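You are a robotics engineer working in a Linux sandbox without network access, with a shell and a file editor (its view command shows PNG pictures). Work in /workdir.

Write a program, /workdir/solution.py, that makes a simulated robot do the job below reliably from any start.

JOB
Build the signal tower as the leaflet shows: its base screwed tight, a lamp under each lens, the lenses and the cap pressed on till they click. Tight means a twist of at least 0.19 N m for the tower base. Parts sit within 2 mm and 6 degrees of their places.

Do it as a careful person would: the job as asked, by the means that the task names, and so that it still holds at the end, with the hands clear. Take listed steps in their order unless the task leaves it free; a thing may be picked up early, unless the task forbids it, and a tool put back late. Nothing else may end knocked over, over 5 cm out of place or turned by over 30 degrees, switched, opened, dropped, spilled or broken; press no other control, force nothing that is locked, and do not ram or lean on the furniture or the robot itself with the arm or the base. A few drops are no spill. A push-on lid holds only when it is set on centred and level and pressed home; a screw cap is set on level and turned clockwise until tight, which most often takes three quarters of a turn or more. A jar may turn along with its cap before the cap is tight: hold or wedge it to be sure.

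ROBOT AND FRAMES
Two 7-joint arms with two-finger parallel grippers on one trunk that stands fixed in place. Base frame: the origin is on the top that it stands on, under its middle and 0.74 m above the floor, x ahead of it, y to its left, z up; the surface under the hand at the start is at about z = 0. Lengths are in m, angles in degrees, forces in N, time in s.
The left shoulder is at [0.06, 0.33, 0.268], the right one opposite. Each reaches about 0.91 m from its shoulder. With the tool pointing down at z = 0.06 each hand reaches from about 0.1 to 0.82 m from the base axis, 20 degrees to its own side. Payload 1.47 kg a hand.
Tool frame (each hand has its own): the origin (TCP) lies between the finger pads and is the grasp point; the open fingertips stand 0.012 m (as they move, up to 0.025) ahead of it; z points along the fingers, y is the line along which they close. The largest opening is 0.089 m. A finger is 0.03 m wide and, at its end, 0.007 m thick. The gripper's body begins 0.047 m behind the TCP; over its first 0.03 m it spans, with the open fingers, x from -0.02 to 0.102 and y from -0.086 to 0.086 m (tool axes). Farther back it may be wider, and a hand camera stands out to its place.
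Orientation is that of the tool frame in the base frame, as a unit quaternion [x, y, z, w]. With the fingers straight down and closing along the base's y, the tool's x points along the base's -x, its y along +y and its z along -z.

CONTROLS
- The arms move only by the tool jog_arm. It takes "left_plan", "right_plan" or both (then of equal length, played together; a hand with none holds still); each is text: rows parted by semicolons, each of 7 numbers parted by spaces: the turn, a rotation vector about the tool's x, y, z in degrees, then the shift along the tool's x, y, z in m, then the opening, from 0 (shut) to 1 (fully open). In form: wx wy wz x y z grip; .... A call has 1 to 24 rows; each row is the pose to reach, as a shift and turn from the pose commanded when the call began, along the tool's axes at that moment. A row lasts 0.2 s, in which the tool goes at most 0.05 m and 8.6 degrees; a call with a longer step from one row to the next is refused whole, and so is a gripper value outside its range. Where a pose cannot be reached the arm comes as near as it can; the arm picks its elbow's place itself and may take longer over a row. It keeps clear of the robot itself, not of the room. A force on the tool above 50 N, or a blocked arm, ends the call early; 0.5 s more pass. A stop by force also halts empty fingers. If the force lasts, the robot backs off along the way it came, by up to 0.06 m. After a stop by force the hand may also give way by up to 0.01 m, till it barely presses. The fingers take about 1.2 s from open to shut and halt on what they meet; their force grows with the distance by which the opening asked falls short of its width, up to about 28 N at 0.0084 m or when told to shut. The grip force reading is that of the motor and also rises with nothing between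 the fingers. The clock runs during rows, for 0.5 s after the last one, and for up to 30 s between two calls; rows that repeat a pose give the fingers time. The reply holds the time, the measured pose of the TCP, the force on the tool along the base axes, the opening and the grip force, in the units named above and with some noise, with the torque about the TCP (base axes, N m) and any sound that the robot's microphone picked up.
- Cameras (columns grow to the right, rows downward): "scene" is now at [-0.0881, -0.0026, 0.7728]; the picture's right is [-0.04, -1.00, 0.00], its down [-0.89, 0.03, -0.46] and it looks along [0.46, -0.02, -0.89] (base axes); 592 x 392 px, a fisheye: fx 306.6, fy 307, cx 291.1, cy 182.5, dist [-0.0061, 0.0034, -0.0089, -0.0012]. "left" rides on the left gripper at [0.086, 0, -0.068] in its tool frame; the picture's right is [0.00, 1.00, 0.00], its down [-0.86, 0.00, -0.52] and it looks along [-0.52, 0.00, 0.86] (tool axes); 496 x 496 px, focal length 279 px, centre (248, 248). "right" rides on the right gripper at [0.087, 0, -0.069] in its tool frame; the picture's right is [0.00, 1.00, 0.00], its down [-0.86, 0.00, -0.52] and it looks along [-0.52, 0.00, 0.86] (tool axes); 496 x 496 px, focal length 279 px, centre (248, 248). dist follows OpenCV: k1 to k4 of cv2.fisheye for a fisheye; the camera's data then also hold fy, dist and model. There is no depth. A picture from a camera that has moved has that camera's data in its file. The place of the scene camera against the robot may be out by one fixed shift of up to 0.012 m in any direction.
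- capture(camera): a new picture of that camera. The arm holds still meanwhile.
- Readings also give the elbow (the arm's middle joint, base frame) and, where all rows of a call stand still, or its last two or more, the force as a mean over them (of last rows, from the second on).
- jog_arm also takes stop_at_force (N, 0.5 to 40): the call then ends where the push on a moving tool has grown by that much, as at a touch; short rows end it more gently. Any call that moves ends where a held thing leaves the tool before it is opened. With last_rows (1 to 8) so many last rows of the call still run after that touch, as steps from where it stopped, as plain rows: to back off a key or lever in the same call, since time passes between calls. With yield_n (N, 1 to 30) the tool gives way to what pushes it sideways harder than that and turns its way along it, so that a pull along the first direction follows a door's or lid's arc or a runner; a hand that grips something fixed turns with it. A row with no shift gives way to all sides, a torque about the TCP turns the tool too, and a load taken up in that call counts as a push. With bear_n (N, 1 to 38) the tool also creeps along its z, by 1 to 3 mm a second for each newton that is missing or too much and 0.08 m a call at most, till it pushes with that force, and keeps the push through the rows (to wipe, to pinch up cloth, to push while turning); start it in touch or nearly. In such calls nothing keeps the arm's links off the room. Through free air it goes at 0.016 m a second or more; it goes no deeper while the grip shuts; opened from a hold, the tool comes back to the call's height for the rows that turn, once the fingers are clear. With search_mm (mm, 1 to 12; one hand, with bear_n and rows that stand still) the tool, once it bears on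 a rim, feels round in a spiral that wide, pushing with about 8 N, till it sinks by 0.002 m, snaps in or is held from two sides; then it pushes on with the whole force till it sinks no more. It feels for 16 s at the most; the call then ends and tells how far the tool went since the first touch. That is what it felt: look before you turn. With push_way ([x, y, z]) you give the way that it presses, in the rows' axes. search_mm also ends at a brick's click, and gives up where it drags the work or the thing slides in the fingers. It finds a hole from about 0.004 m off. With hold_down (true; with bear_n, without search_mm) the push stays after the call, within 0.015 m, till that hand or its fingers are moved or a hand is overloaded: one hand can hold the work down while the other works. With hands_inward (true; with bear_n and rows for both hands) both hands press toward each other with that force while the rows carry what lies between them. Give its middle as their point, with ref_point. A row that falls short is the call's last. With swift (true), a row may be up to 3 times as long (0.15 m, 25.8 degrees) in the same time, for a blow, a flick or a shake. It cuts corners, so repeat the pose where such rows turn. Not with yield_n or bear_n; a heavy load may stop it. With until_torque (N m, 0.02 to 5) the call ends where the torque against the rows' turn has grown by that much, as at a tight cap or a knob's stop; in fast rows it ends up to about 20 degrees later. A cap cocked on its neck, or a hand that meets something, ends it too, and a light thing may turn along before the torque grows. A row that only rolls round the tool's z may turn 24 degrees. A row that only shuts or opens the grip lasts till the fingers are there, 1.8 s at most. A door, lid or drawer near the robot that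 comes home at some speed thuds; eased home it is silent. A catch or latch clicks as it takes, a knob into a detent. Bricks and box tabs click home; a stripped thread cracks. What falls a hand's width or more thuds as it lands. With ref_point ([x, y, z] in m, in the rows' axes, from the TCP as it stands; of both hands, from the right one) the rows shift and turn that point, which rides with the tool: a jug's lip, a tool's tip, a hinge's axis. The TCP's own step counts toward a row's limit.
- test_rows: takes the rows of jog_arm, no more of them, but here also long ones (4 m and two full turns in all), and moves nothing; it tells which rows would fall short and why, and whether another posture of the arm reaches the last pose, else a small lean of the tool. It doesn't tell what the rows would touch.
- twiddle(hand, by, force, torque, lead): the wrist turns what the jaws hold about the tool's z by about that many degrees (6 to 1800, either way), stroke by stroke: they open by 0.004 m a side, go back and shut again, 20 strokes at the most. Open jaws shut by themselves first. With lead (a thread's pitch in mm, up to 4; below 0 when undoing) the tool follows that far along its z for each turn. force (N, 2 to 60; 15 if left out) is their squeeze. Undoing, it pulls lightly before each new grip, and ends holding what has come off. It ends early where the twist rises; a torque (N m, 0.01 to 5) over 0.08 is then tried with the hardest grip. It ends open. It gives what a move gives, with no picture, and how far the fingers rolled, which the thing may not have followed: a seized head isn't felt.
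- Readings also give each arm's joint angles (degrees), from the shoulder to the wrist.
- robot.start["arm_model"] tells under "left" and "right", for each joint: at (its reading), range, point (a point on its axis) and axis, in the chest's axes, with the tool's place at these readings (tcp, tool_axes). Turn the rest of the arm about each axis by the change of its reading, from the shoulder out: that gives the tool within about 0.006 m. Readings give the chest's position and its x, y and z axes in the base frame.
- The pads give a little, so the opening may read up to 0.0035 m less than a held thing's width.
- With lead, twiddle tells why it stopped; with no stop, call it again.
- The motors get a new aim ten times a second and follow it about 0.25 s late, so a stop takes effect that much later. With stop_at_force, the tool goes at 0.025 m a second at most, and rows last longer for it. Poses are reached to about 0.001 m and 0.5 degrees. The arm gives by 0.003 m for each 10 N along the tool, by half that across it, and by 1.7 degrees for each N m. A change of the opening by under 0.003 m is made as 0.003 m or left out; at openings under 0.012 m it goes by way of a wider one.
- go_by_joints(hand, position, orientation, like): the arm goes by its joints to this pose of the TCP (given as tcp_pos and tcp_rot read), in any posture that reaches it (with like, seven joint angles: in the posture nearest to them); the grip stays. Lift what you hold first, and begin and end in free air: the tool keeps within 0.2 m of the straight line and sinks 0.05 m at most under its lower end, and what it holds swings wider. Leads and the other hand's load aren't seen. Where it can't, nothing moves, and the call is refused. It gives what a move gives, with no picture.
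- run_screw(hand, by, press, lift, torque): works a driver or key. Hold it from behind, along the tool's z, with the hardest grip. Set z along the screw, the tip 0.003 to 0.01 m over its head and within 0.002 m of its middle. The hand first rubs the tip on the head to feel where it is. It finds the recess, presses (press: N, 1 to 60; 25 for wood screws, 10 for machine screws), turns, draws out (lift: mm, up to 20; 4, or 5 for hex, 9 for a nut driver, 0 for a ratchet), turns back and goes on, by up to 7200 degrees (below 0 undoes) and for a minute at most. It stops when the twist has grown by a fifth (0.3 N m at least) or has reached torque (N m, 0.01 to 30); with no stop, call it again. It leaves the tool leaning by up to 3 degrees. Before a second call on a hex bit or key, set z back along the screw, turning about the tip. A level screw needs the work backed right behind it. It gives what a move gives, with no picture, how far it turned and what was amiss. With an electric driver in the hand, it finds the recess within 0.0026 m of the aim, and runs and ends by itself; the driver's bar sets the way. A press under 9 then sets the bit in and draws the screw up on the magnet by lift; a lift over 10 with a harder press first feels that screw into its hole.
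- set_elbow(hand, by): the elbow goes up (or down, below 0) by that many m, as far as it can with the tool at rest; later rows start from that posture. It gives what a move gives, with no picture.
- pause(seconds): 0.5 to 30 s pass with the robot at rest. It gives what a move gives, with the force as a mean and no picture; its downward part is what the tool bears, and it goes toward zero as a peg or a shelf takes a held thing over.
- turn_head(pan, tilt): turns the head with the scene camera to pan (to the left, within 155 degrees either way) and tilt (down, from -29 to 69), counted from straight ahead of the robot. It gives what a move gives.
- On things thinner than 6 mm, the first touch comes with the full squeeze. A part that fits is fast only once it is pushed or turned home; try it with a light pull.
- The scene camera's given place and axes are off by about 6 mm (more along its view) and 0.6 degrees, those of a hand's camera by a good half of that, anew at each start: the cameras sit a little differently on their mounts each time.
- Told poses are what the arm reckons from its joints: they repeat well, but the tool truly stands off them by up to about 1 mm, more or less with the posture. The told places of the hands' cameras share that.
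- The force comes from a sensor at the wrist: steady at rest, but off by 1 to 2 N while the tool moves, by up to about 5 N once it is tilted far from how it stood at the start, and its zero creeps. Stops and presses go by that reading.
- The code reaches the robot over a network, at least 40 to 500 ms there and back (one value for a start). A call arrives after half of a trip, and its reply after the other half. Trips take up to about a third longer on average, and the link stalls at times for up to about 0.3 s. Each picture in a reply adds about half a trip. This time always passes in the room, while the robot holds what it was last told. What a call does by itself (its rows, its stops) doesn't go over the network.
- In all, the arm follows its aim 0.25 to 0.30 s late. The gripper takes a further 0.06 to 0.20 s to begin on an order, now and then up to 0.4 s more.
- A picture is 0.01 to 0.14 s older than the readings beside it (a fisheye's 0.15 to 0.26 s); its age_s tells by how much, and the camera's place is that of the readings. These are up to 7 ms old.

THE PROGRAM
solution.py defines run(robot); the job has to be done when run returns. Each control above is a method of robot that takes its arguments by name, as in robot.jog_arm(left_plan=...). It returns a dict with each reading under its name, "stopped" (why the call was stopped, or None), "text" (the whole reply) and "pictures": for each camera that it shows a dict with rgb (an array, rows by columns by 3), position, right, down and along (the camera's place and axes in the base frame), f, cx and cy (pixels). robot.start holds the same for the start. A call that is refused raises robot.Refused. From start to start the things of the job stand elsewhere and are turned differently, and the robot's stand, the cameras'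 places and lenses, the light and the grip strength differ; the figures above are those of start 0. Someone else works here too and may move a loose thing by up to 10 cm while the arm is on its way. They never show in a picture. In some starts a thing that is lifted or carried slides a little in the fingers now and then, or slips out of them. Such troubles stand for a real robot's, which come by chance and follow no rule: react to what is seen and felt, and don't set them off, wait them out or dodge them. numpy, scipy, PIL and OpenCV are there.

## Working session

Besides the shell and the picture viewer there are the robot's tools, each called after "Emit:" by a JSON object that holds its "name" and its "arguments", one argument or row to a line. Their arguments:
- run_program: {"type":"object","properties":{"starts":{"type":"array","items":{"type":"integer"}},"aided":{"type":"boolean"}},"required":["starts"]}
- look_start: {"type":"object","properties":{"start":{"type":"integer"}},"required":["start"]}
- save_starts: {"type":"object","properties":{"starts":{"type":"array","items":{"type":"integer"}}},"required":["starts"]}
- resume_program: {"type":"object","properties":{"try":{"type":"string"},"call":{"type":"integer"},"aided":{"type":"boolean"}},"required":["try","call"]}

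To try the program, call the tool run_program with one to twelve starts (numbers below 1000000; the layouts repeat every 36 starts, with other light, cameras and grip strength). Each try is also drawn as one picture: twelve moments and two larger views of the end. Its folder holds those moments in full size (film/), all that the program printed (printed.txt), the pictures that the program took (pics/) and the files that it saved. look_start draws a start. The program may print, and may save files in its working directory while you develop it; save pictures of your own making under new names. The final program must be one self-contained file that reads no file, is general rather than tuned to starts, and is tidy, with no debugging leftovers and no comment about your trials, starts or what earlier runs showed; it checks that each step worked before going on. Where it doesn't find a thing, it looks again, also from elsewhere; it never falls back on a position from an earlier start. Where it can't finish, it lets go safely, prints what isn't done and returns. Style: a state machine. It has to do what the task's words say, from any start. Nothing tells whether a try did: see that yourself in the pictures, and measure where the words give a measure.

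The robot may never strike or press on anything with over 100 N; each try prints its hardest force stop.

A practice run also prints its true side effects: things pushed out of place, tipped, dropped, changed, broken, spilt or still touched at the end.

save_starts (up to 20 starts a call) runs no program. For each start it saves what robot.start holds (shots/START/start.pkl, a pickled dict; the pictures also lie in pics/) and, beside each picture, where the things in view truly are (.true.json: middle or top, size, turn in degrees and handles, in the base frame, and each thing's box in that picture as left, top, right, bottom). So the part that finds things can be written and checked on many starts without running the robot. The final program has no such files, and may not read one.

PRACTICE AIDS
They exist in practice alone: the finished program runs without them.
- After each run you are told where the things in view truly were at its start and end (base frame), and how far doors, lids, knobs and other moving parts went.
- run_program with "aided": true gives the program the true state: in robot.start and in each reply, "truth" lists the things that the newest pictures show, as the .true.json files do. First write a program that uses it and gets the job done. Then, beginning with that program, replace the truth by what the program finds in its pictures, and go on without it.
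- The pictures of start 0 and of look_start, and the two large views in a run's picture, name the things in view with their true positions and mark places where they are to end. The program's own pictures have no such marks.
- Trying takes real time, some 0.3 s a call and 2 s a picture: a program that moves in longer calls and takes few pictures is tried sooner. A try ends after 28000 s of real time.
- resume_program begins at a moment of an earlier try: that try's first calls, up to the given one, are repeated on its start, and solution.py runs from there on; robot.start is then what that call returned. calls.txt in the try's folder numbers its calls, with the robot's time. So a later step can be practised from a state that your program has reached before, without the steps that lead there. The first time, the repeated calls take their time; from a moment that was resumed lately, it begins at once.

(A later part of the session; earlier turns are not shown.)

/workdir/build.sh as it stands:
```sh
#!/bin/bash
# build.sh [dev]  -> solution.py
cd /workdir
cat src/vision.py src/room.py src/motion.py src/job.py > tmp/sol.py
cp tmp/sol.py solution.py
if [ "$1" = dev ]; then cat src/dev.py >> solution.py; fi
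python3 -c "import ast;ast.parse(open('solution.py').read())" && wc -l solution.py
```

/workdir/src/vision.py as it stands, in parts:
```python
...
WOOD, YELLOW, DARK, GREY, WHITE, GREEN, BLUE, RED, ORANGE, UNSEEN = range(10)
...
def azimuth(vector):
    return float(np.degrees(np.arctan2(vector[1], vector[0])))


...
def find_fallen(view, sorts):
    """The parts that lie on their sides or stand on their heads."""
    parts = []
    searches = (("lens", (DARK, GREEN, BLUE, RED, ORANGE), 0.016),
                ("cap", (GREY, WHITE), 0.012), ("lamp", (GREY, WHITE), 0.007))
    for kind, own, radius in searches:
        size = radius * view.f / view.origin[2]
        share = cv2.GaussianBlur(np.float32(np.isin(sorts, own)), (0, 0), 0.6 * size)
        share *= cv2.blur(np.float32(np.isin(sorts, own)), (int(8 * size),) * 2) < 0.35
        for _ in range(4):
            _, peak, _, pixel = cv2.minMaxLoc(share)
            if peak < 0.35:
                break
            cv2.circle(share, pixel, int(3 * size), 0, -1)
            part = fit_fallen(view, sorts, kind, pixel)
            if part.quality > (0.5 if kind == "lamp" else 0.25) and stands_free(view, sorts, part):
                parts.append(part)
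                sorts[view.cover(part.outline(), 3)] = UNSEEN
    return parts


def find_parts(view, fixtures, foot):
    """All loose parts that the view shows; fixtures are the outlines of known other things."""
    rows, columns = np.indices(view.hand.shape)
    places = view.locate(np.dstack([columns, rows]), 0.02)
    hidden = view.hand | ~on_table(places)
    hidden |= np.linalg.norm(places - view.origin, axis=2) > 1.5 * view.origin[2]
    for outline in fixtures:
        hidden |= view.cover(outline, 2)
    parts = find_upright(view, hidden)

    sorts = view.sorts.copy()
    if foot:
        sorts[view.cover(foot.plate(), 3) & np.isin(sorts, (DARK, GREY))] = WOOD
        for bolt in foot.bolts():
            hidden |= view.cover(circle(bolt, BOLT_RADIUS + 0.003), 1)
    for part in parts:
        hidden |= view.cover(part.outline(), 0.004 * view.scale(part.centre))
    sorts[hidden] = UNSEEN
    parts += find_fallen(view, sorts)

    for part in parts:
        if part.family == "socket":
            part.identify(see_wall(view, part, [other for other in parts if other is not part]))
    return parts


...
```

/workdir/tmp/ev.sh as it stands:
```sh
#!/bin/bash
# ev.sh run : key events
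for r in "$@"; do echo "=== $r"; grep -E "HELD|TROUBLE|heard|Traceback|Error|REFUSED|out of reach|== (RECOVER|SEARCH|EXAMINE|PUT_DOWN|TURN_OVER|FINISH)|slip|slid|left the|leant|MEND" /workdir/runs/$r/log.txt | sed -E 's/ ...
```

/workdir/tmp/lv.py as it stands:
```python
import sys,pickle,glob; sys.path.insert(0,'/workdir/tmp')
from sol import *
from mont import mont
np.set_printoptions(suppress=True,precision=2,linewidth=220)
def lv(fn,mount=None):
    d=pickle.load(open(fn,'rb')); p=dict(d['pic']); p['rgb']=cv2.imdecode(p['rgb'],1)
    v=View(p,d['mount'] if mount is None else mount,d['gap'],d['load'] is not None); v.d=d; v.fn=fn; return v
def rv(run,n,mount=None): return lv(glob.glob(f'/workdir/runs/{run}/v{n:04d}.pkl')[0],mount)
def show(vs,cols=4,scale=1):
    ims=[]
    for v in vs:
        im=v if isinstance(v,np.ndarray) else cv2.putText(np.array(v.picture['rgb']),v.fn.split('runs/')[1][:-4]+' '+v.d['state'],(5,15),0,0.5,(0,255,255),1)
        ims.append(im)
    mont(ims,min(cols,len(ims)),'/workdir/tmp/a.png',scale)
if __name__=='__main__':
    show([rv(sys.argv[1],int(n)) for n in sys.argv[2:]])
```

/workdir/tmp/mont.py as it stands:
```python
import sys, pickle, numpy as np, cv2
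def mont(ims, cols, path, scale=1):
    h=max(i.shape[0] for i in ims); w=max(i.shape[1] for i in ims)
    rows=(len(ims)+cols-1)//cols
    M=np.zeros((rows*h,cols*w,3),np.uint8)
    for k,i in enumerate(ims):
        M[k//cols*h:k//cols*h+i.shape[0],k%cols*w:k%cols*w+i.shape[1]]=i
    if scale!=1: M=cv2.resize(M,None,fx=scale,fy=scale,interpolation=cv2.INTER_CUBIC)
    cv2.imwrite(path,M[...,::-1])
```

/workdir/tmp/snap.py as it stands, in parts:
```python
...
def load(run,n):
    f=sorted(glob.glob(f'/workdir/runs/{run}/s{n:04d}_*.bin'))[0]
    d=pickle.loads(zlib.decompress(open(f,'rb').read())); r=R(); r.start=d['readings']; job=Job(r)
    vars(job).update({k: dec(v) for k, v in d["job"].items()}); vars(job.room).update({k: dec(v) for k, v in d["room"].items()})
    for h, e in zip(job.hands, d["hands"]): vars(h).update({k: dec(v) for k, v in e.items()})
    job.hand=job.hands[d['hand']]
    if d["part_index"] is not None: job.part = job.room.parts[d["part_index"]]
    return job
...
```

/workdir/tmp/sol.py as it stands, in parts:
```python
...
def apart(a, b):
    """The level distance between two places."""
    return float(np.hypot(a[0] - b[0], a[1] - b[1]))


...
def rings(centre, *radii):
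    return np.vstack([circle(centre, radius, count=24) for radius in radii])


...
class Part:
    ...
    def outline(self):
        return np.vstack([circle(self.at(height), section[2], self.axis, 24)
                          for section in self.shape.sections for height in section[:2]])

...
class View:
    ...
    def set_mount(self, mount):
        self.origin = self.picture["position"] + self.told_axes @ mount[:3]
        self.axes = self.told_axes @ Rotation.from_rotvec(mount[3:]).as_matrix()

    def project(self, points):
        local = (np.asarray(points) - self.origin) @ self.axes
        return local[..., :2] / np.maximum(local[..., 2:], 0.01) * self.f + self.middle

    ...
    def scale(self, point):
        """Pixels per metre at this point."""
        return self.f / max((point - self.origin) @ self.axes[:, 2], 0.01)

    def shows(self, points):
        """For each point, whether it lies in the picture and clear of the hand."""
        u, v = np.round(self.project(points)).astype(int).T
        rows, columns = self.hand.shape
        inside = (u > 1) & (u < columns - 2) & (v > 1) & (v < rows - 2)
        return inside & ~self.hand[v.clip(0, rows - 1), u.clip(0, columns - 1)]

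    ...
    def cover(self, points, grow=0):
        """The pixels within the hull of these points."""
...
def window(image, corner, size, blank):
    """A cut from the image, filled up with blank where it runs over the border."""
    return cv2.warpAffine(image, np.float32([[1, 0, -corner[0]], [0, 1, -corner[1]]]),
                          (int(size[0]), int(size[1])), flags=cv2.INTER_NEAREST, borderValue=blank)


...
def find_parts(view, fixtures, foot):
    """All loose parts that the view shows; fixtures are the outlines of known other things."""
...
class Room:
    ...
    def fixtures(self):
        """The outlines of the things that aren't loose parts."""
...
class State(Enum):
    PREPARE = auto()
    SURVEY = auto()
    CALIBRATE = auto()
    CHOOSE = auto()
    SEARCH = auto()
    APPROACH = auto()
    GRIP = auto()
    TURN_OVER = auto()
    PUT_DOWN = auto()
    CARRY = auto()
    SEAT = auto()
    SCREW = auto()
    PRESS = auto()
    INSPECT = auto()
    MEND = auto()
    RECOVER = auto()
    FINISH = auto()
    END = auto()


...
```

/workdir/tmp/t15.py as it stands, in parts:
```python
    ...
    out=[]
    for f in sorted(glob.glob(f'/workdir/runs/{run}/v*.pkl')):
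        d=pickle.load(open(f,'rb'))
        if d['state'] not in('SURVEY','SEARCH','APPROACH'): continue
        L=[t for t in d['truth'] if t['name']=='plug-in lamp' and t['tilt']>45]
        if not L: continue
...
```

```bash
cd /workdir/tmp && export OMP_NUM_THREADS=1 && cat > t16.py <<'E'
from lv import *
PAL=np.uint8([[150,110,70],[230,200,30],[10,10,10],[120,120,120],[255,255,255],[0,200,0],[0,0,255],[255,0,0],[255,130,0],[255,0,255]])
ims=[]
for run in sys.argv[1:]:
    k=0
    for f in sorted(glob.glob(f'/workdir/runs/{run}/v*.pkl')):
        d=pickle.load(open(f,'rb'))
        if d['state'] not in('SURVEY','SEARCH','APPROACH'): continue
        L=[t for t in d['truth'] if t['name']=='plug-in lamp' and t['tilt']>45]
        if not L: continue
        v=lv(f); c=np.array(L[0]['centre'])
        if not v.shows(rings(c,.025)).all() or apart(c,v.origin)>.75*v.origin[2]: continue
        px=np.round(v.project(c)).astype(int); r=int(0.04*v.scale(c))
        a=cv2.resize(window(np.array(v.picture['rgb']),px-r,(2*r,2*r),0),(160,160),interpolation=cv2.INTER_NEAREST)
        b=cv2.resize(PAL[window(v.sorts,px-r,(2*r,2*r),9)],(160,160),interpolation=cv2.INTER_NEAREST)
        cv2.putText(a,run[9:]+' '+f[-8:-4],(3,12),0,0.4,(0,255,255),1)
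        ims.append(np.vstack([a,b])); k+=1
        if k>=(5 if '62' in run else 3): break
mont(ims,9,'a.png',1)
E
python3 t16.py 036_start62 036_start47 035_start39 034_start{2,4,22,32,35}
```

```text
(no output)
```

View /workdir/tmp/a.png

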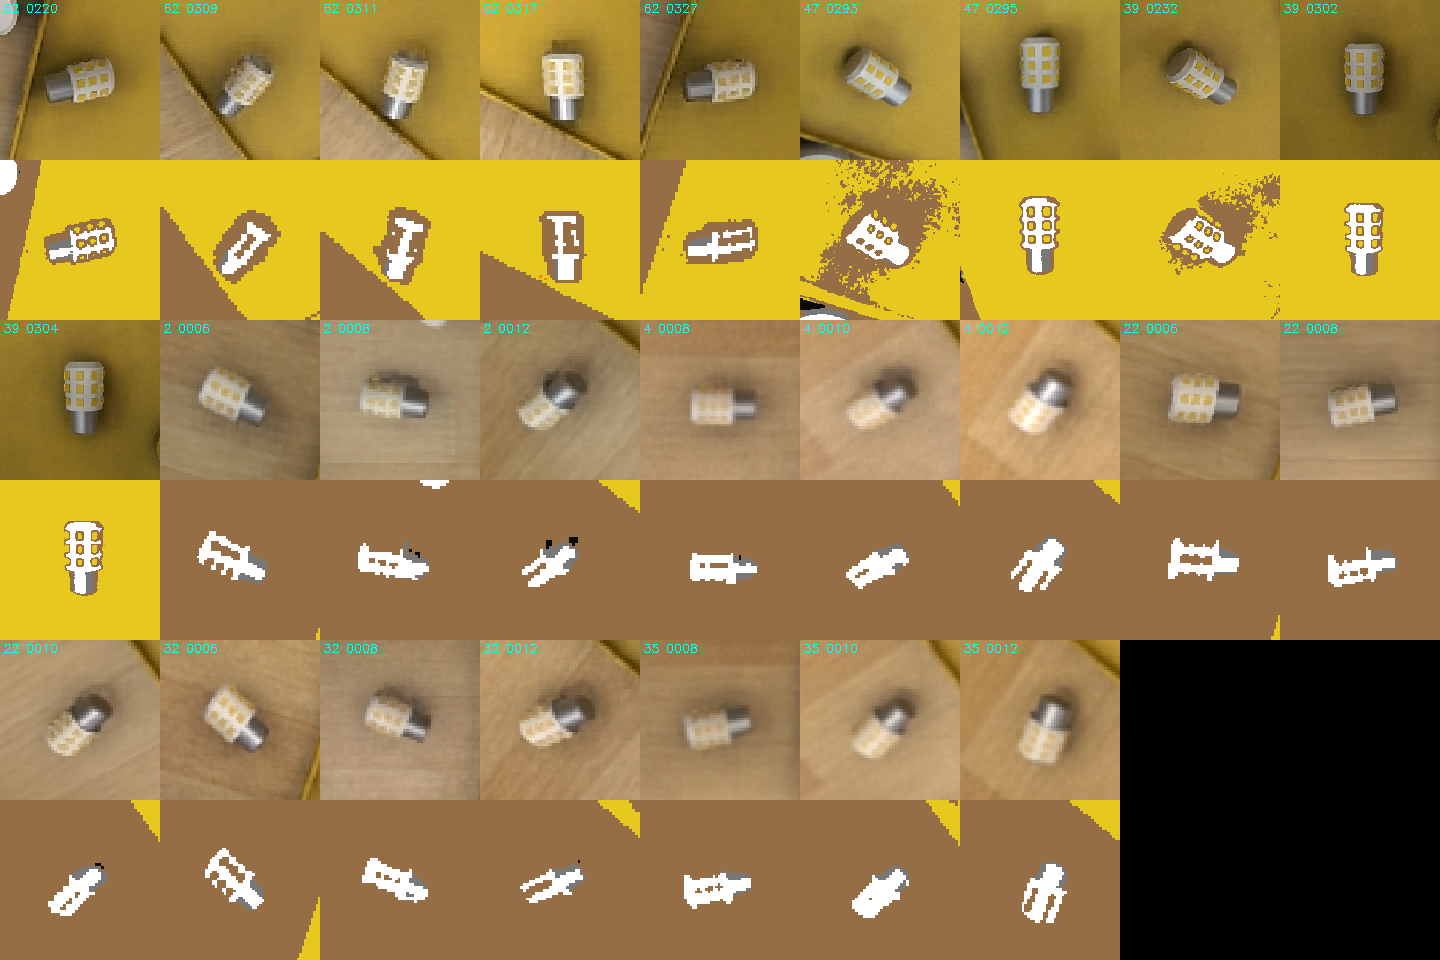

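```bash
cd /workdir/tmp && export OMP_NUM_THREADS=1 && cat > t17.py <<'E'
from lv import *
import sol
of,os_=sol.fit_fallen,sol.stands_free
def ff(view,sorts,kind,px):
    p=of(view,sorts,kind,px)
    if apart(p.centre,C)<.04: print('   fit',kind,np.round(p.centre*1000),round(p.quality,2),'free',os_(view,sorts,p))
    return p
sol.fit_fallen=ff
for run,n in [('036_start62',220),('034_start2',12),('034_start4',8),('034_start4',12),('034_start22',8),('034_start32',6),('034_start32',8),('034_start35',8),('034_start35',12)]:
    v=rv(run,n); L=[t for t in v.d['truth'] if t['name']=='plug-in lamp' and t['tilt']>45]; C=np.array(L[0]['centre'])
    print(run,n,C, 'px',v.project(C), 'dist/h', np.linalg.norm(C-v.origin)/v.origin[2])
    print('  ',[(q.kind,np.round(q.centre*1000),q.upright) for q in find_parts(v,[],None) if apart(q.centre,C)<.06])
E
python3 t17.py
```

```text
036_start62 220 [0.26 0.26 0.01] px [316.04 156.59] dist/h 0.9916602039002326
   fit lamp [261. 261.  11.] 0.5 free True
   [('lamp', array([287., 308.,  18.]), np.True_)]
034_start2 12 [0.32 0.38 0.01] px [ 85.9 245.6] dist/h 1.223790896850028
   [('lamp', array([375., 363.,  18.]), np.True_)]
034_start4 8 [0.41 0.33 0.01] px [252.12 154.98] dist/h 0.9801027244615826
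   []
034_start4 12 [0.41 0.33 0.01] px [ 46.56 177.63] dist/h 1.2041073189308495
   []
034_start22 8 [0.39 0.33 0.01] px [254.14 171.25] dist/h 0.9866742381389266
   []
034_start32 6 [0.35 0.33 0.01] px [309.97  80.99] dist/h 1.001908515028144
   []
034_start32 8 [0.35 0.33 0.01] px [255.92 202.84] dist/h 1.0074408999008144
   []
034_start35 8 [0.41 0.33 0.01] px [257.12 156.4 ] dist/h 0.9811470405452349
   []
034_start35 12 [0.41 0.33 0.01] px [ 51.15 174.97] dist/h 1.1963683895927937
   []
```

```bash
cd /workdir/tmp && cat snap.py; ls ../runs/034_start4 | head -30; ls ../runs/036_start62 | grep bin | head -5; ls ../runs/035_start39 | grep bin | head
```

```text
import pickle,zlib,glob,numpy as np,sol
from sol import *
def dec(x):
    if isinstance(x, dict) and "__c" in x: return getattr(sol,x["__c"])(**{k: dec(v) for k, v in x.items() if k != "__c"})
    if isinstance(x, list): return [dec(v) for v in x]
    return x
class R:
    class Refused(Exception): pass
def load(run,n):
    f=sorted(glob.glob(f'/workdir/runs/{run}/s{n:04d}_*.bin'))[0]
    d=pickle.loads(zlib.decompress(open(f,'rb').read())); r=R(); r.start=d['readings']; job=Job(r)
    vars(job).update({k: dec(v) for k, v in d["job"].items()}); vars(job.room).update({k: dec(v) for k, v in d["room"].items()})
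    for h, e in zip(job.hands, d["hands"]): vars(h).update({k: dec(v) for k, v in e.items()})
    job.hand=job.hands[d['hand']]
    if d["part_index"] is not None: job.part = job.room.parts[d["part_index"]]
    return job
def mapimg(job,pts=None,box=(0.1,0.55,-0.05,0.55),k=3):
    h=job.room.heights(); im=np.uint8(np.clip(np.sqrt(h/0.12),0,1)*255); im=cv2.cvtColor(im,cv2.COLOR_GRAY2BGR)
    if pts is not None:
        for c in np.round(cells(pts)).astype(int): im[c[1],c[0]]=(0,0,255)
    a=cells([box[0],box[2]]).astype(int); b=cells([box[1],box[3]]).astype(int)
    im=im[a[1]:b[1],a[0]:b[0]].transpose(1,0,2)[::-1,::-1]
    return cv2.resize(im,None,fx=k,fy=k,interpolation=cv2.INTER_NEAREST)
calls.txt
film
film.png
log.txt
map.png
map_sorts.png
pics
printed.txt
s0004_SURVEY.bin
s0021_CALIBRATE.bin
s0038_APPROACH.bin
s0042_GRIP.bin
s0046_CARRY.bin
s0048_SEAT.bin
s0058_SCREW.bin
s0067_INSPECT.bin
s0071_APPROACH.bin
s0075_GRIP.bin
s0079_CARRY.bin
s0081_SEAT.bin
s0098_INSPECT.bin
s0102_APPROACH.bin
s0107_GRIP.bin
s0111_CARRY.bin
s0113_SEAT.bin
s0120_PRESS.bin
s0138_INSPECT.bin
s0142_APPROACH.bin
s0147_GRIP.bin
s0151_CARRY.bin
s0004_SURVEY.bin
s0021_CALIBRATE.bin
s0038_APPROACH.bin
s0042_GRIP.bin
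s0046_CARRY.bin
s0004_SURVEY.bin
s0021_CALIBRATE.bin
s0038_APPROACH.bin
s0042_GRIP.bin
s0046_CARRY.bin
s0048_SEAT.bin
s0062_SCREW.bin
s0077_INSPECT.bin
s0082_APPROACH.bin
s0086_GRIP.bin
```

```bash
cd /workdir && python3 - <<'E'
s=open('src/vision.py').read()
s=s.replace('''    sorts = view.sorts.copy()
    if foot:
''','''    sorts = np.where(pale_for_its_ground(view), WHITE, view.sorts).astype(np.uint8)
    if foot:
''')
s=s.replace('''def find_parts(view, fixtures, foot):
''','''def pale_for_its_ground(view):
    """The pixels where white is blurred with the yellow of a tray, which would pass for wood."""
    paleness = np.uint8(np.clip(255 * view.rgb[..., 2] / view.rgb[..., 0], 0, 255))
    ground = cv2.medianBlur(paleness, 2 * int(0.03 * view.f / view.origin[2]) + 1)
    return (view.sorts == WOOD) & (paleness > 120 + ground / 2)


def find_parts(view, fixtures, foot):
''')
s=s.replace('''(0.5 if kind == "lamp" else 0.25)''','''(0.4 if kind == "lamp" else 0.25)''')
open('src/vision.py','w').write(s)
E
./build.sh dev; cd tmp; cat > t18.py <<'E'
# fallen-part detections against the truth, with the room as the run knew it
from lv import *
import snap,os,re
from multiprocessing import Pool
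only = os.environ.get('ONLY')
def one(run):
    snaps=sorted(int(os.path.basename(f)[1:5]) for f in glob.glob(f'/workdir/runs/{run}/s*.bin'))
    out=[];fp=[]
    for f in sorted(glob.glob(f'/workdir/runs/{run}/v*.pkl')):
        d=pickle.load(open(f,'rb')); n=int(f[-8:-4])
        if d['state'] not in('SURVEY','SEARCH','APPROACH'): continue
        L=[t for t in d['truth'] if t['name']=='plug-in lamp' and t['tilt']>45]
        if only and not L: continue
        job=snap.load(run,max(max([s for s in snaps if s<n]),snaps[2]))
        v=lv(f,mount=[h.mount for h in job.hands if h.side==d['side']][0])
        got=[q for q in find_parts(v,job.room.fixtures(),job.room.foot) if not q.upright]
        for t in L:
            c=np.array(t['centre'])
            if v.shows(rings(c,.025)).all() and apart(c,v.origin)<.9*v.origin[2]:
                g=[q for q in got if apart(q.centre,c)<.02]
                out.append(f"{v.scale(c)/1000:.1f}:"+(f"{g[0].kind[0]}{g[0].quality:.2f}"+("L%.0f"%azimuth(g[0].axis) if g[0].lying else "I") if g else "-"))
        for q in got:
            if not any(apart(q.centre,np.array(t['centre']))<.02 for t in L): fp.append(f"#{n}{q.kind}{np.round(q.centre[:2]*1000).astype(int).tolist()}{q.quality:.2f}")
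    return f"{run[4:]} "+" ".join(out[:12])+("\n    FP "+" ".join(fp) if fp else "")
if __name__=='__main__':
    with Pool(2) as p:
        for r in p.imap(one,sys.argv[1:]): print(r,flush=True)
E
export OMP_NUM_THREADS=1; time ONLY=1 python3 t18.py 036_start62 036_start47 035_start39 034_start{2,4,22,32,35}
```

```text
1789 solution.py
start62 1.3:l0.88L-68 0.7:l0.98L-64 0.7:l1.07L-68 0.8:l1.05L-64 0.8:l0.91L-68
    FP #323lamp[365, 226]2.19
start47 1.7:l1.04L-12 2.2:l1.14L-8
start39 1.6:l0.80L20 2.1:l1.11L20 2.1:l1.14L20
start2 0.8:l1.00L84 0.7:l0.89L84 0.7:l0.85L-96 1.7:l0.72L80 1.5:l0.99L80 2.2:l1.01L80
start4 0.8:l0.92L88 0.7:l0.85L-80 0.7:l0.97L-108 2.2:l0.80L92 2.1:l0.98L88 1.8:l0.87L88 2.2:l0.95L100
start22 0.9:l0.95L100 0.8:l0.88L100 0.7:l0.84L-72 0.8:l0.88L-100 1.5:l0.89L100 1.5:l0.87L100 2.3:l0.94L100
start32 0.8:l0.93L64 0.7:l0.88L64 0.7:l0.61L-100 1.3:l0.72L68 1.7:l0.56L64 1.9:l0.76L72 1.4:l0.94L64 2.2:l0.95L60
    FP #8lamp[70, 252]1.10
start35 0.8:l0.98L96 0.7:l1.00L-80 0.8:l0.97L-92 1.5:l0.92L104 1.8:l0.82L104 2.2:l1.00L100
    FP #12base[148, 208]0.43 #208lamp[466, 97]0.43
real	0m45.705s
user	1m22.835s
sys	0m1.774s
```

```bash
cd /workdir/tmp && export OMP_NUM_THREADS=1 && (nohup nice python3 t18.py 035_start{36,41,42,43,45,46,48,50,51,52} 036_start{53,54,55,57,59,60,64,65} > fp.txt 2>&1 &)
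```

```text
(no output)
```

Emit:
{"name": "run_program", "arguments": {
  "starts": [56,62,63,66,67,69,70,37,49,61],
  "aided": true
}}

```text
start 56: the program ran to its end; ended at 784 s after 415 calls; force stops 0; side effects: none; picture: runs/037_start56/film.png
truly, at the start (base frame, m): weighted tower foot middle [0.278, 0.005, 0.017], turned -82.0 degrees; plug-in lamp middle [0.312, 0.199, 0.02], turned 79.0 degrees; plug-in lamp middle [0.35, 0.309, 0.016], turned -96.0 degrees; plug-in lamp middle [0.415, 0.295, 0.016], turned -109.0 degrees; tower base middle [0.253, 0.229, 0.024], turned 90.0 degrees; green lens middle [0.416, -0.215, 0.022], turned -151.0 degrees; blue lens middle [0.25, -0.179, 0.026], turned 90.0 degrees; orange lens middle [0.332, -0.179, 0.026], turned 90.0 degrees; red lens middle [0.296, -0.274, 0.026], turned 13.0 degrees; tower cap middle [0.405, 0.219, 0.014], turned 103.0 degrees; signal tower leaflet middle [0.561, -0.01, 0.133], turned -90.0 degrees; lens tray middle [0.291, -0.22, 0.006], turned -90.0 degrees; box of terminals middle [0.748, -0.169, 0.215], turned -90.0 degrees; lamp tray middle [0.309, 0.193, 0.007], turned -90.0 degrees; box of crimp lugs middle [0.738, -0.015, 0.2], turned -91.0 degrees; box of terminals middle [0.748, 0.265, 0.165], turned -89.0 degrees
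truly, at the end (base frame, m): weighted tower foot middle [0.278, 0.005, 0.017], turned -82.0 degrees; tower base middle [0.278, 0.005, 0.04], turned 86.0 degrees; green lens middle [0.278, 0.005, 0.076], turned -161.0 degrees; blue lens middle [0.278, 0.005, 0.114], turned 111.0 degrees; orange lens middle [0.278, 0.005, 0.152], turned 99.0 degrees; red lens middle [0.278, 0.005, 0.191], turned 82.0 degrees; tower cap middle [0.278, 0.005, 0.217], turned 60.0 degrees; orange work t-shirt middle [0.273, 0.519, 0.04], its own corners (two of the hem, then the upper outer ends) [[0.151, 0.522, 0.002], [0.282, 0.531, 0.002], [0.175, 0.406, 0.009], [0.187, 0.583, 0.001]], the middle of its top edge [0.388, 0.493, 0.005], 14% lying open; lens tray middle [0.291, -0.22, 0.006], turned -90.0 degrees; lamp tray middle [0.309, 0.193, 0.007], turned -90.0 degrees
The tower is built.
calls 415 time 783.8

start 62: the program ran to its end; ended at 732 s after 383 calls; force stops 0; side effects: none; picture: runs/037_start62/film.png
truly, at the start (base frame, m): weighted tower foot middle [0.247, 0.011, 0.017], turned 166.0 degrees; plug-in lamp middle [0.394, 0.178, 0.02], turned 12.0 degrees; plug-in lamp middle [0.288, 0.307, 0.016], turned 132.0 degrees; plug-in lamp middle [0.303, 0.178, 0.02], turned 164.0 degrees; plug-in lamp middle [0.43, 0.192, 0.02], turned 62.0 degrees; tower base middle [0.236, 0.247, 0.024], turned 9.0 degrees; green lens middle [0.332, -0.261, 0.026], turned 90.0 degrees; blue lens middle [0.25, -0.179, 0.026], turned 90.0 degrees; orange lens middle [0.431, -0.26, 0.022], turned 103.0 degrees; red lens middle [0.25, -0.261, 0.026], turned 90.0 degrees; tower cap middle [0.366, 0.236, 0.014], turned 90.0 degrees; lamp tray middle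 [0.321, 0.2, 0.007], turned -90.0 degrees; signal tower leaflet middle [0.566, 0.005, 0.133], turned -89.0 degrees; box of terminals middle [0.748, 0.265, 0.165], turned -89.0 degrees; lens tray middle [0.291, -0.22, 0.006], turned -90.0 degrees; box of crimp lugs middle [0.738, 0.417, 0.16], turned -91.0 degrees
truly, at the end (base frame, m): weighted tower foot middle [0.247, 0.012, 0.017], turned 166.0 degrees; tower base middle [0.247, 0.012, 0.04], turned 16.0 degrees; green lens middle [0.247, 0.012, 0.076], turned 119.0 degrees; blue lens middle [0.247, 0.012, 0.114], turned 91.0 degrees; orange lens middle [0.247, 0.012, 0.152], turned -178.0 degrees; red lens middle [0.247, 0.012, 0.191], turned 111.0 degrees; tower cap middle [0.247, 0.012, 0.217], turned 89.0 degrees; orange work t-shirt middle [0.273, 0.519, 0.04], its own corners (two of the hem, then the upper outer ends) [[0.151, 0.522, 0.002], [0.282, 0.531, 0.002], [0.175, 0.406, 0.009], [0.188, 0.583, 0.001]], the middle of its top edge [0.388, 0.493, 0.005], 14% lying open; lens tray middle [0.291, -0.22, 0.006], turned -90.0 degrees; lamp tray middle [0.321, 0.2, 0.007], turned -90.0 degrees
The tower is built.
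calls 383 time 732.1

start 63: the program ran to its end; ended at 780 s after 392 calls; force stops 0; side effects: none; picture: runs/037_start63/film.png
truly, at the start (base frame, m): weighted tower foot middle [0.262, 0.009, 0.017], turned -81.0 degrees; plug-in lamp middle [0.375, 0.311, 0.016], turned 45.0 degrees; plug-in lamp middle [0.286, 0.178, 0.02], turned 59.0 degrees; plug-in lamp middle [0.302, 0.294, 0.016], turned 55.0 degrees; plug-in lamp middle [0.413, 0.197, 0.02], turned -178.0 degrees; tower base middle [0.142, 0.222, 0.02], turned 50.0 degrees; green lens middle [0.418, -0.206, 0.022], turned -100.0 degrees; blue lens middle [0.251, -0.288, 0.026], turned 101.0 degrees; orange lens middle [0.327, -0.191, 0.026], turned 89.0 degrees; red lens middle [0.334, -0.277, 0.026], turned 22.0 degrees; tower cap middle [0.345, 0.234, 0.014], turned 20.0 degrees; signal tower leaflet middle [0.565, -0.025, 0.133], turned -90.0 degrees; lamp tray middle [0.321, 0.2, 0.007], turned -90.0 degrees; box of terminals middle [0.748, -0.169, 0.215], turned -90.0 degrees; box of crimp lugs middle [0.738, -0.015, 0.2], turned -91.0 degrees; lens tray middle [0.286, -0.231, 0.006], turned -91.0 degrees
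truly, at the end (base frame, m): weighted tower foot middle [0.262, 0.009, 0.017], turned -81.0 degrees; tower base middle [0.262, 0.009, 0.04], turned 57.0 degrees; green lens middle [0.262, 0.009, 0.076], turned -113.0 degrees; blue lens middle [0.262, 0.009, 0.114], turned 120.0 degrees; orange lens middle [0.262, 0.009, 0.152], turned 89.0 degrees; red lens middle [0.262, 0.009, 0.191], turned 53.0 degrees; tower cap middle [0.262, 0.009, 0.217], turned 19.0 degrees; orange work t-shirt middle [0.273, 0.519, 0.04], its own corners (two of the hem, then the upper outer ends) [[0.151, 0.522, 0.002], [0.282, 0.531, 0.002], [0.175, 0.406, 0.009], [0.188, 0.583, 0.001]], the middle of its top edge [0.388, 0.493, 0.005], 14% lying open; lens tray middle [0.286, -0.231, 0.006], turned -91.0 degrees; lamp tray middle [0.321, 0.2, 0.007], turned -90.0 degrees
The tower is built.
calls 392 time 780.2

start 66: the program ran to its end; ended at 863 s after 400 calls; force stops 0; side effects: none; picture: runs/037_start66/film.png
truly, at the start (base frame, m): weighted tower foot middle [0.191, -0.029, 0.017], turned -159.0 degrees; plug-in lamp middle [0.26, 0.149, 0.02], turned -93.0 degrees; plug-in lamp middle [0.328, 0.217, 0.02], turned -98.0 degrees; plug-in lamp middle [0.304, 0.309, 0.016], turned -66.0 degrees; plug-in lamp middle [0.399, 0.314, 0.016], turned -6.0 degrees; tower base middle [0.183, 0.33, 0.02], turned 168.0 degrees; green lens middle [0.332, -0.261, 0.026], turned 90.0 degrees; blue lens middle [0.25, -0.179, 0.026], turned 90.0 degrees; orange lens middle [0.409, -0.178, 0.022], turned 49.0 degrees; red lens middle [0.401, -0.28, 0.022], turned -74.0 degrees; tower cap middle [0.417, 0.215, 0.014], turned -115.0 degrees; signal tower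 leaflet middle [0.561, -0.01, 0.133], turned -90.0 degrees; lens tray middle [0.291, -0.22, 0.006], turned -90.0 degrees; lamp tray middle [0.321, 0.2, 0.007], turned -90.0 degrees; box of crimp lugs middle [0.738, -0.015, 0.2], turned -91.0 degrees; box of wood screws middle [0.733, 0.126, 0.17], turned -91.0 degrees
truly, at the end (base frame, m): weighted tower foot middle [0.192, -0.029, 0.017], turned -160.0 degrees; tower base middle [0.192, -0.029, 0.04], turned 172.0 degrees; green lens middle [0.192, -0.029, 0.076], turned 129.0 degrees; blue lens middle [0.192, -0.029, 0.114], turned 90.0 degrees; orange lens middle [0.192, -0.029, 0.152], turned 47.0 degrees; red lens middle [0.192, -0.029, 0.191], turned -27.0 degrees; tower cap middle [0.192, -0.029, 0.217], turned 174.0 degrees; orange work t-shirt middle [0.273, 0.519, 0.04], its own corners (two of the hem, then the upper outer ends) [[0.151, 0.522, 0.002], [0.282, 0.531, 0.002], [0.175, 0.406, 0.009], [0.187, 0.583, 0.001]], the middle of its top edge [0.388, 0.493, 0.005], 14% lying open; lens tray middle [0.291, -0.22, 0.006], turned -90.0 degrees; lamp tray middle [0.321, 0.2, 0.007], turned -90.0 degrees
The tower is built.
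calls 400 time 863.1

start 67: the program ran to its end; ended at 852 s after 386 calls; force stops 0; side effects: none; picture: runs/037_start67/film.png
truly, at the start (base frame, m): weighted tower foot middle [0.223, -0.019, 0.017], turned -99.0 degrees; plug-in lamp middle [0.329, 0.315, 0.016], turned -54.0 degrees; plug-in lamp middle [0.245, 0.194, 0.02], turned 113.0 degrees; plug-in lamp middle [0.256, 0.156, 0.02], turned -80.0 degrees; plug-in lamp middle [0.378, 0.187, 0.02], turned -8.0 degrees; tower base middle [0.156, 0.242, 0.02], turned 14.0 degrees; green lens middle [0.415, -0.214, 0.022], turned 71.0 degrees; blue lens middle [0.25, -0.179, 0.026], turned 90.0 degrees; orange lens middle [0.33, -0.235, 0.026], turned -128.0 degrees; red lens middle [0.25, -0.261, 0.026], turned 90.0 degrees; tower cap middle [0.356, 0.249, 0.014], turned 117.0 degrees; signal tower leaflet middle [0.561, -0.01, 0.133], turned -90.0 degrees; lens tray middle [0.291, -0.22, 0.006], turned -90.0 degrees; box of terminals middle [0.748, -0.169, 0.215], turned -90.0 degrees; box of crimp lugs middle [0.738, -0.015, 0.2], turned -91.0 degrees; lamp tray middle [0.321, 0.2, 0.007], turned -90.0 degrees
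truly, at the end (base frame, m): weighted tower foot middle [0.223, -0.019, 0.017], turned -99.0 degrees; tower base middle [0.223, -0.019, 0.04], turned -12.0 degrees; green lens middle [0.223, -0.019, 0.076], turned 151.0 degrees; blue lens middle [0.223, -0.019, 0.114], turned 69.0 degrees; orange lens middle [0.223, -0.019, 0.152], turned -109.0 degrees; red lens middle [0.223, -0.019, 0.191], turned 111.0 degrees; tower cap middle [0.223, -0.019, 0.217], turned 127.0 degrees; orange work t-shirt middle [0.273, 0.519, 0.04], its own corners (two of the hem, then the upper outer ends) [[0.151, 0.522, 0.002], [0.282, 0.531, 0.002], [0.175, 0.406, 0.009], [0.188, 0.583, 0.001]], the middle of its top edge [0.388, 0.493, 0.005], 14% lying open; lens tray middle [0.291, -0.22, 0.006], turned -90.0 degrees; lamp tray middle [0.32, 0.2, 0.007], turned -90.0 degrees
The tower is built.
calls 386 time 852.1

start 69: the program ran to its end; ended at 755 s after 418 calls; force stops 0; side effects: none; picture: runs/037_start69/film.png
truly, at the start (base frame, m): weighted tower foot middle [0.231, -0.004, 0.017], turned 118.0 degrees; plug-in lamp middle [0.253, 0.185, 0.02], turned 53.0 degrees; plug-in lamp middle [0.334, 0.309, 0.016], turned 59.0 degrees; plug-in lamp middle [0.208, 0.19, 0.02], turned 157.0 degrees; plug-in lamp middle [0.317, 0.24, 0.02], turned 89.0 degrees; tower base middle [0.266, 0.236, 0.024], turned 90.0 degrees; green lens middle [0.33, -0.251, 0.026], turned 103.0 degrees; blue lens middle [0.25, -0.179, 0.026], turned 90.0 degrees; orange lens middle [0.332, -0.179, 0.026], turned 90.0 degrees; red lens middle [0.25, -0.261, 0.026], turned 90.0 degrees; tower cap middle [0.417, 0.233, 0.014], turned 175.0 degrees; signal tower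 leaflet middle [0.561, -0.01, 0.133], turned -90.0 degrees; lamp tray middle [0.321, 0.2, 0.007], turned -90.0 degrees; lens tray middle [0.291, -0.22, 0.006], turned -90.0 degrees; box of wood screws middle [0.733, 0.126, 0.17], turned -91.0 degrees; box of terminals middle [0.748, 0.265, 0.165], turned -89.0 degrees
truly, at the end (base frame, m): weighted tower foot middle [0.231, -0.004, 0.017], turned 118.0 degrees; tower base middle [0.231, -0.004, 0.04], turned 28.0 degrees; green lens middle [0.231, -0.004, 0.076], turned 103.0 degrees; blue lens middle [0.231, -0.004, 0.114], turned 90.0 degrees; orange lens middle [0.231, -0.004, 0.152], turned 93.0 degrees; red lens middle [0.231, -0.004, 0.191], turned 150.0 degrees; tower cap middle [0.231, -0.004, 0.217], turned -134.0 degrees; orange work t-shirt middle [0.273, 0.519, 0.04], its own corners (two of the hem, then the upper outer ends) [[0.151, 0.522, 0.002], [0.282, 0.531, 0.002], [0.175, 0.406, 0.009], [0.187, 0.583, 0.001]], the middle of its top edge [0.388, 0.493, 0.005], 14% lying open; lens tray middle [0.291, -0.22, 0.006], turned -90.0 degrees; lamp tray middle [0.321, 0.2, 0.007], turned -90.0 degrees
The tower is built.
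calls 418 time 755.3

start 70: the program ran to its end; ended at 792 s after 406 calls; force stops 0; side effects: none; picture: runs/037_start70/film.png
truly, at the start (base frame, m): weighted tower foot middle [0.236, 0.093, 0.017], turned 94.0 degrees; plug-in lamp middle [0.305, 0.329, 0.02], turned 24.0 degrees; plug-in lamp middle [0.293, 0.258, 0.02], turned -90.0 degrees; plug-in lamp middle [0.431, 0.392, 0.016], turned -163.0 degrees; plug-in lamp middle [0.332, 0.247, 0.02], turned 69.0 degrees; tower base middle [0.246, 0.324, 0.024], turned 78.0 degrees; green lens middle [0.332, -0.161, 0.026], turned 90.0 degrees; blue lens middle [0.25, -0.079, 0.026], turned 90.0 degrees; orange lens middle [0.319, -0.071, 0.026], turned 173.0 degrees; red lens middle [0.25, -0.161, 0.026], turned 90.0 degrees; tower cap middle [0.366, 0.336, 0.014], turned 90.0 degrees; signal tower leaflet middle [0.564, 0.076, 0.133], turned -91.0 degrees; box of crimp lugs middle [0.738, 0.085, 0.2], turned -91.0 degrees; box of terminals middle [0.748, -0.069, 0.215], turned -90.0 degrees; lamp tray middle [0.321, 0.3, 0.007], turned -90.0 degrees; lens tray middle [0.291, -0.12, 0.006], turned -90.0 degrees
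truly, at the end (base frame, m): weighted tower foot middle [0.236, 0.094, 0.017], turned 94.0 degrees; tower base middle [0.236, 0.094, 0.04], turned 77.0 degrees; green lens middle [0.236, 0.094, 0.076], turned 113.0 degrees; blue lens middle [0.236, 0.094, 0.114], turned 91.0 degrees; orange lens middle [0.236, 0.094, 0.152], turned 173.0 degrees; red lens middle [0.236, 0.094, 0.191], turned 130.0 degrees; tower cap middle [0.236, 0.094, 0.217], turned -11.0 degrees; lamp tray middle [0.32, 0.3, 0.007], turned -90.0 degrees; orange work t-shirt middle [0.272, 0.619, 0.04], its own corners (two of the hem, then the upper outer ends) [[0.151, 0.622, 0.002], [0.282, 0.631, 0.002], [0.175, 0.506, 0.009], [0.187, 0.683, 0.001]], the middle of its top edge [0.388, 0.593, 0.005], 14% lying open; lens tray middle [0.291, -0.12, 0.006], turned -90.0 degrees
The tower is built.
calls 406 time 792.2

start 37: the program ran to its end; ended at 786 s after 397 calls; force stops 0; side effects: none; picture: runs/037_start37/film.png
truly, at the start (base frame, m): weighted tower foot middle [0.222, -0.068, 0.017], turned 62.0 degrees; plug-in lamp middle [0.208, 0.115, 0.02], turned -90.0 degrees; plug-in lamp middle [0.293, 0.108, 0.02], turned -90.0 degrees; plug-in lamp middle [0.349, 0.108, 0.02], turned -90.0 degrees; plug-in lamp middle [0.405, 0.108, 0.02], turned -90.0 degrees; tower base middle [0.242, 0.175, 0.024], turned 7.0 degrees; green lens middle [0.332, -0.311, 0.026], turned 90.0 degrees; blue lens middle [0.25, -0.229, 0.026], turned 90.0 degrees; orange lens middle [0.431, -0.339, 0.022], turned -156.0 degrees; red lens middle [0.25, -0.311, 0.026], turned 90.0 degrees; tower cap middle [0.423, 0.265, 0.01], turned -104.0 degrees; lamp tray middle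 [0.321, 0.15, 0.007], turned -90.0 degrees; signal tower leaflet middle [0.561, -0.06, 0.133], turned -90.0 degrees; box of wood screws middle [0.733, 0.076, 0.17], turned -91.0 degrees; box of terminals middle [0.748, 0.215, 0.165], turned -89.0 degrees; box of terminals middle [0.748, -0.219, 0.215], turned -90.0 degrees
truly, at the end (base frame, m): weighted tower foot middle [0.222, -0.068, 0.017], turned 62.0 degrees; tower base middle [0.222, -0.068, 0.04], turned -6.0 degrees; green lens middle [0.222, -0.068, 0.076], turned 130.0 degrees; blue lens middle [0.222, -0.068, 0.114], turned 92.0 degrees; orange lens middle [0.222, -0.068, 0.152], turned -106.0 degrees; red lens middle [0.222, -0.068, 0.191], turned 109.0 degrees; tower cap middle [0.222, -0.068, 0.217], turned -103.0 degrees; orange work t-shirt middle [0.273, 0.469, 0.04], its own corners (two of the hem, then the upper outer ends) [[0.151, 0.472, 0.002], [0.282, 0.481, 0.002], [0.175, 0.356, 0.009], [0.187, 0.533, 0.001]], the middle of its top edge [0.388, 0.443, 0.005], 14% lying open; lens tray middle [0.291, -0.27, 0.006], turned -90.0 degrees; lamp tray middle [0.321, 0.151, 0.007], turned -90.0 degrees
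The tower is built.
calls 397 time 785.6

start 49: the program ran to its end; ended at 963 s after 416 calls; force stops 0; side effects: none; picture: runs/037_start49/film.png
truly, at the start (base frame, m): weighted tower foot middle [0.2, 0.053, 0.017], turned -167.0 degrees; plug-in lamp middle [0.209, 0.239, 0.02], turned -155.0 degrees; plug-in lamp middle [0.277, 0.36, 0.016], turned -103.0 degrees; plug-in lamp middle [0.256, 0.217, 0.02], turned -119.0 degrees; plug-in lamp middle [0.254, 0.291, 0.02], turned 59.0 degrees; tower base middle [0.167, 0.304, 0.024], turned -4.0 degrees; green lens middle [0.355, -0.158, 0.022], turned -141.0 degrees; blue lens middle [0.195, -0.139, 0.026], turned -161.0 degrees; orange lens middle [0.282, -0.129, 0.026], turned 90.0 degrees; red lens middle [0.2, -0.211, 0.026], turned 90.0 degrees; tower cap middle [0.318, 0.258, 0.014], turned 91.0 degrees; box of wall plugs middle [0.693, -0.433, 0.26], turned -90.0 degrees; box of wall plugs middle [0.693, -0.436, 0.18], turned -91.0 degrees; box of terminals middle [0.698, -0.119, 0.215], turned -90.0 degrees; box of terminals middle [0.698, -0.117, 0.165], turned -91.0 degrees; box of terminals middle [0.698, -0.582, 0.165], turned -91.0 degrees
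truly, at the end (base frame, m): weighted tower foot middle [0.2, 0.053, 0.017], turned -167.0 degrees; tower base middle [0.2, 0.053, 0.04], turned -1.0 degrees; green lens middle [0.2, 0.053, 0.076], turned -41.0 degrees; blue lens middle [0.2, 0.053, 0.114], turned -161.0 degrees; orange lens middle [0.2, 0.053, 0.152], turned 100.0 degrees; red lens middle [0.2, 0.053, 0.191], turned 93.0 degrees; tower cap middle [0.2, 0.053, 0.217], turned 38.0 degrees; orange work t-shirt middle [0.223, 0.569, 0.04], its own corners (two of the hem, then the upper outer ends) [[0.101, 0.572, 0.002], [0.232, 0.581, 0.002], [0.125, 0.456, 0.009], [0.138, 0.633, 0.001]], the middle of its top edge [0.338, 0.543, 0.005], 14% lying open; lamp tray middle [0.253, 0.246, 0.007], turned -92.0 degrees; box of wall plugs middle [0.693, -0.433, 0.26], turned -90.0 degrees; lens tray middle [0.241, -0.17, 0.006], turned -90.0 degrees; box of wall plugs middle [0.693, -0.436, 0.18], turned -91.0 degrees; box of crimp lugs middle [0.688, 0.467, 0.16], turned -91.0 degrees; box of terminals middle [0.698, 0.315, 0.165], turned -89.0 degrees; box of wood screws middle [0.683, 0.594, 0.23], turned -91.0 degrees
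The tower is built.
calls 416 time 963.0

start 61: the program ran to its end; ended at 806 s after 414 calls; force stops 0; side effects: none; picture: runs/037_start61/film.png
truly, at the start (base frame, m): weighted tower foot middle [0.18, 0.049, 0.017], turned 130.0 degrees; plug-in lamp middle [0.275, 0.198, 0.02], turned 104.0 degrees; plug-in lamp middle [0.307, 0.27, 0.02], turned -166.0 degrees; plug-in lamp middle [0.236, 0.362, 0.016], turned -171.0 degrees; plug-in lamp middle [0.298, 0.345, 0.016], turned 51.0 degrees; tower base middle [0.193, 0.277, 0.024], turned -27.0 degrees; green lens middle [0.369, -0.152, 0.022], turned 97.0 degrees; blue lens middle [0.248, -0.124, 0.026], turned 41.0 degrees; orange lens middle [0.287, -0.222, 0.026], turned -111.0 degrees; red lens middle [0.187, -0.212, 0.026], turned 102.0 degrees; tower cap middle [0.366, 0.305, 0.014], turned -141.0 degrees; signal tower leaflet middle [0.511, 0.04, 0.133], turned -90.0 degrees; box of crimp lugs middle [0.688, 0.035, 0.2], turned -91.0 degrees; box of terminals middle [0.698, -0.119, 0.215], turned -90.0 degrees; box of wood screws middle [0.683, 0.176, 0.17], turned -91.0 degrees; lamp tray middle [0.271, 0.25, 0.007], turned -90.0 degrees
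truly, at the end (base frame, m): weighted tower foot middle [0.181, 0.049, 0.017], turned 129.0 degrees; tower base middle [0.181, 0.049, 0.04], turned -32.0 degrees; green lens middle [0.181, 0.049, 0.076], turned 98.0 degrees; blue lens middle [0.181, 0.049, 0.114], turned 70.0 degrees; orange lens middle [0.181, 0.049, 0.152], turned -21.0 degrees; red lens middle [0.181, 0.049, 0.191], turned 113.0 degrees; tower cap middle [0.181, 0.049, 0.217], turned 146.0 degrees; orange work t-shirt middle [0.222, 0.569, 0.04], its own corners (two of the hem, then the upper outer ends) [[0.101, 0.572, 0.002], [0.232, 0.581, 0.002], [0.125, 0.456, 0.009], [0.137, 0.633, 0.001]], the middle of its top edge [0.338, 0.543, 0.005], 14% lying open; lamp tray middle [0.271, 0.25, 0.007], turned -90.0 degrees; box of wall plugs middle [0.693, -0.433, 0.26], turned -90.0 degrees; lens tray middle [0.241, -0.17, 0.006], turned -90.0 degrees; box of wall plugs middle [0.693, -0.436, 0.18], turned -91.0 degrees; box of crimp lugs middle [0.688, 0.467, 0.16], turned -91.0 degrees; box of terminals middle [0.698, 0.315, 0.165], turned -89.0 degrees; box of wood screws middle [0.683, 0.594, 0.23], turned -91.0 degrees
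The tower is built.
calls 414 time 806.3
```

```bash
cd /workdir; cat tmp/fp.txt; cd runs; ../tmp/ev.sh 037_* | grep -v "HELD\|snap\|FINISH"; for r in 037_*; do echo $r snaps $(grep -c "heard:.*snap" $r/log.txt) pops $(grep -c "pop" $r/log.txt) approaches $(grep -c "== APPROACH" $r/log.txt) press $(grep -c "== PRESS" $r/log.txt); done
```

```text
start36 
start41 
    FP #361lamp[405, 331]1.48
start42 
start43 
    FP #301lamp[461, 392]1.90
start45 
    FP #8lamp[70, 254]1.42 #42lamp[221, 206]0.77
start46 
    FP #79lamp[246, 308]2.19 #112green[189, -222]0.83
start48 
    FP #12lamp[82, 457]0.53
start50 
    FP #8lamp[69, 255]1.14 #8lamp[19, 231]1.10 #376lamp[316, 304]0.97
start51 
start52 
start53 
start54 
    FP #302lamp[328, 204]1.82
start55 
    FP #8lamp[65, 253]1.37
start57 
start59 
start60 
    FP #8lamp[67, 255]0.63
start64 
    FP #19base[275, -138]0.66 #351cap[324, 369]0.34 #351lamp[285, 351]0.52
start65 
=== 037_start37
=== 037_start49
=== 037_start56
=== 037_start61
=== 037_start62
=== 037_start63
=== 037_start66
=== 037_start67
=== 037_start69
=== 037_start70
037_start37 snaps 5 pops 0 approaches 12 press 5
037_start49 snaps 5 pops 0 approaches 11 press 5
037_start56 snaps 5 pops 0 approaches 11 press 5
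037_start61 snaps 5 pops 0 approaches 10 press 5
037_start62 snaps 5 pops 0 approaches 10 press 5
037_start63 snaps 5 pops 0 approaches 10 press 5
037_start66 snaps 5 pops 0 approaches 10 press 5
037_start67 snaps 5 pops 0 approaches 10 press 5
037_start69 snaps 5 pops 0 approaches 10 press 5
037_start70 snaps 5 pops 0 approaches 10 press 5
```

```bash
cd /workdir/tmp && export OMP_NUM_THREADS=1 && cat > t19.py <<'E'
from lv import *
import snap,os
PAL=np.uint8([[150,110,70],[230,200,30],[10,10,10],[120,120,120],[255,255,255],[0,200,0],[0,0,255],[255,0,0],[255,130,0],[255,0,255]])
ims=[]
for a in sys.argv[1:]:
    run,n=a.split(':'); n=int(n); run=glob.glob(f'/workdir/runs/03[4-9]_start{run}')[0].split('/')[-1] if '_' not in run else run
    snaps=sorted(int(os.path.basename(f)[1:5]) for f in glob.glob(f'/workdir/runs/{run}/s*.bin'))
    job=snap.load(run,max(max([s for s in snaps if s<n]),snaps[2]))
    v=rv(run,n); v.set_mount([h.mount for h in job.hands if h.side==v.d['side']][0])
    im=np.array(v.picture['rgb'])
    for o in job.room.fixtures():
        m=np.uint8(v.cover(o,2)); cv2.drawContours(im,cv2.findContours(m,0,1)[0],-1,(255,0,255),1)
    for q in find_parts(v,job.room.fixtures(),job.room.foot):
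        m=np.uint8(v.cover(q.outline(),1)); cv2.drawContours(im,cv2.findContours(m,0,1)[0],-1,(0,255,0) if q.upright else (255,0,0),1)
    cv2.putText(im,a,(5,15),0,0.5,(0,255,255),1); ims.append(im)
mont(ims,4,'a.png',0.8)
E
python3 t19.py 41:361 45:8 45:42 46:79 46:112 48:12 50:8 50:376 64:19 64:351 035_start43:301 036_start54:302
```

```text
(no output)
```

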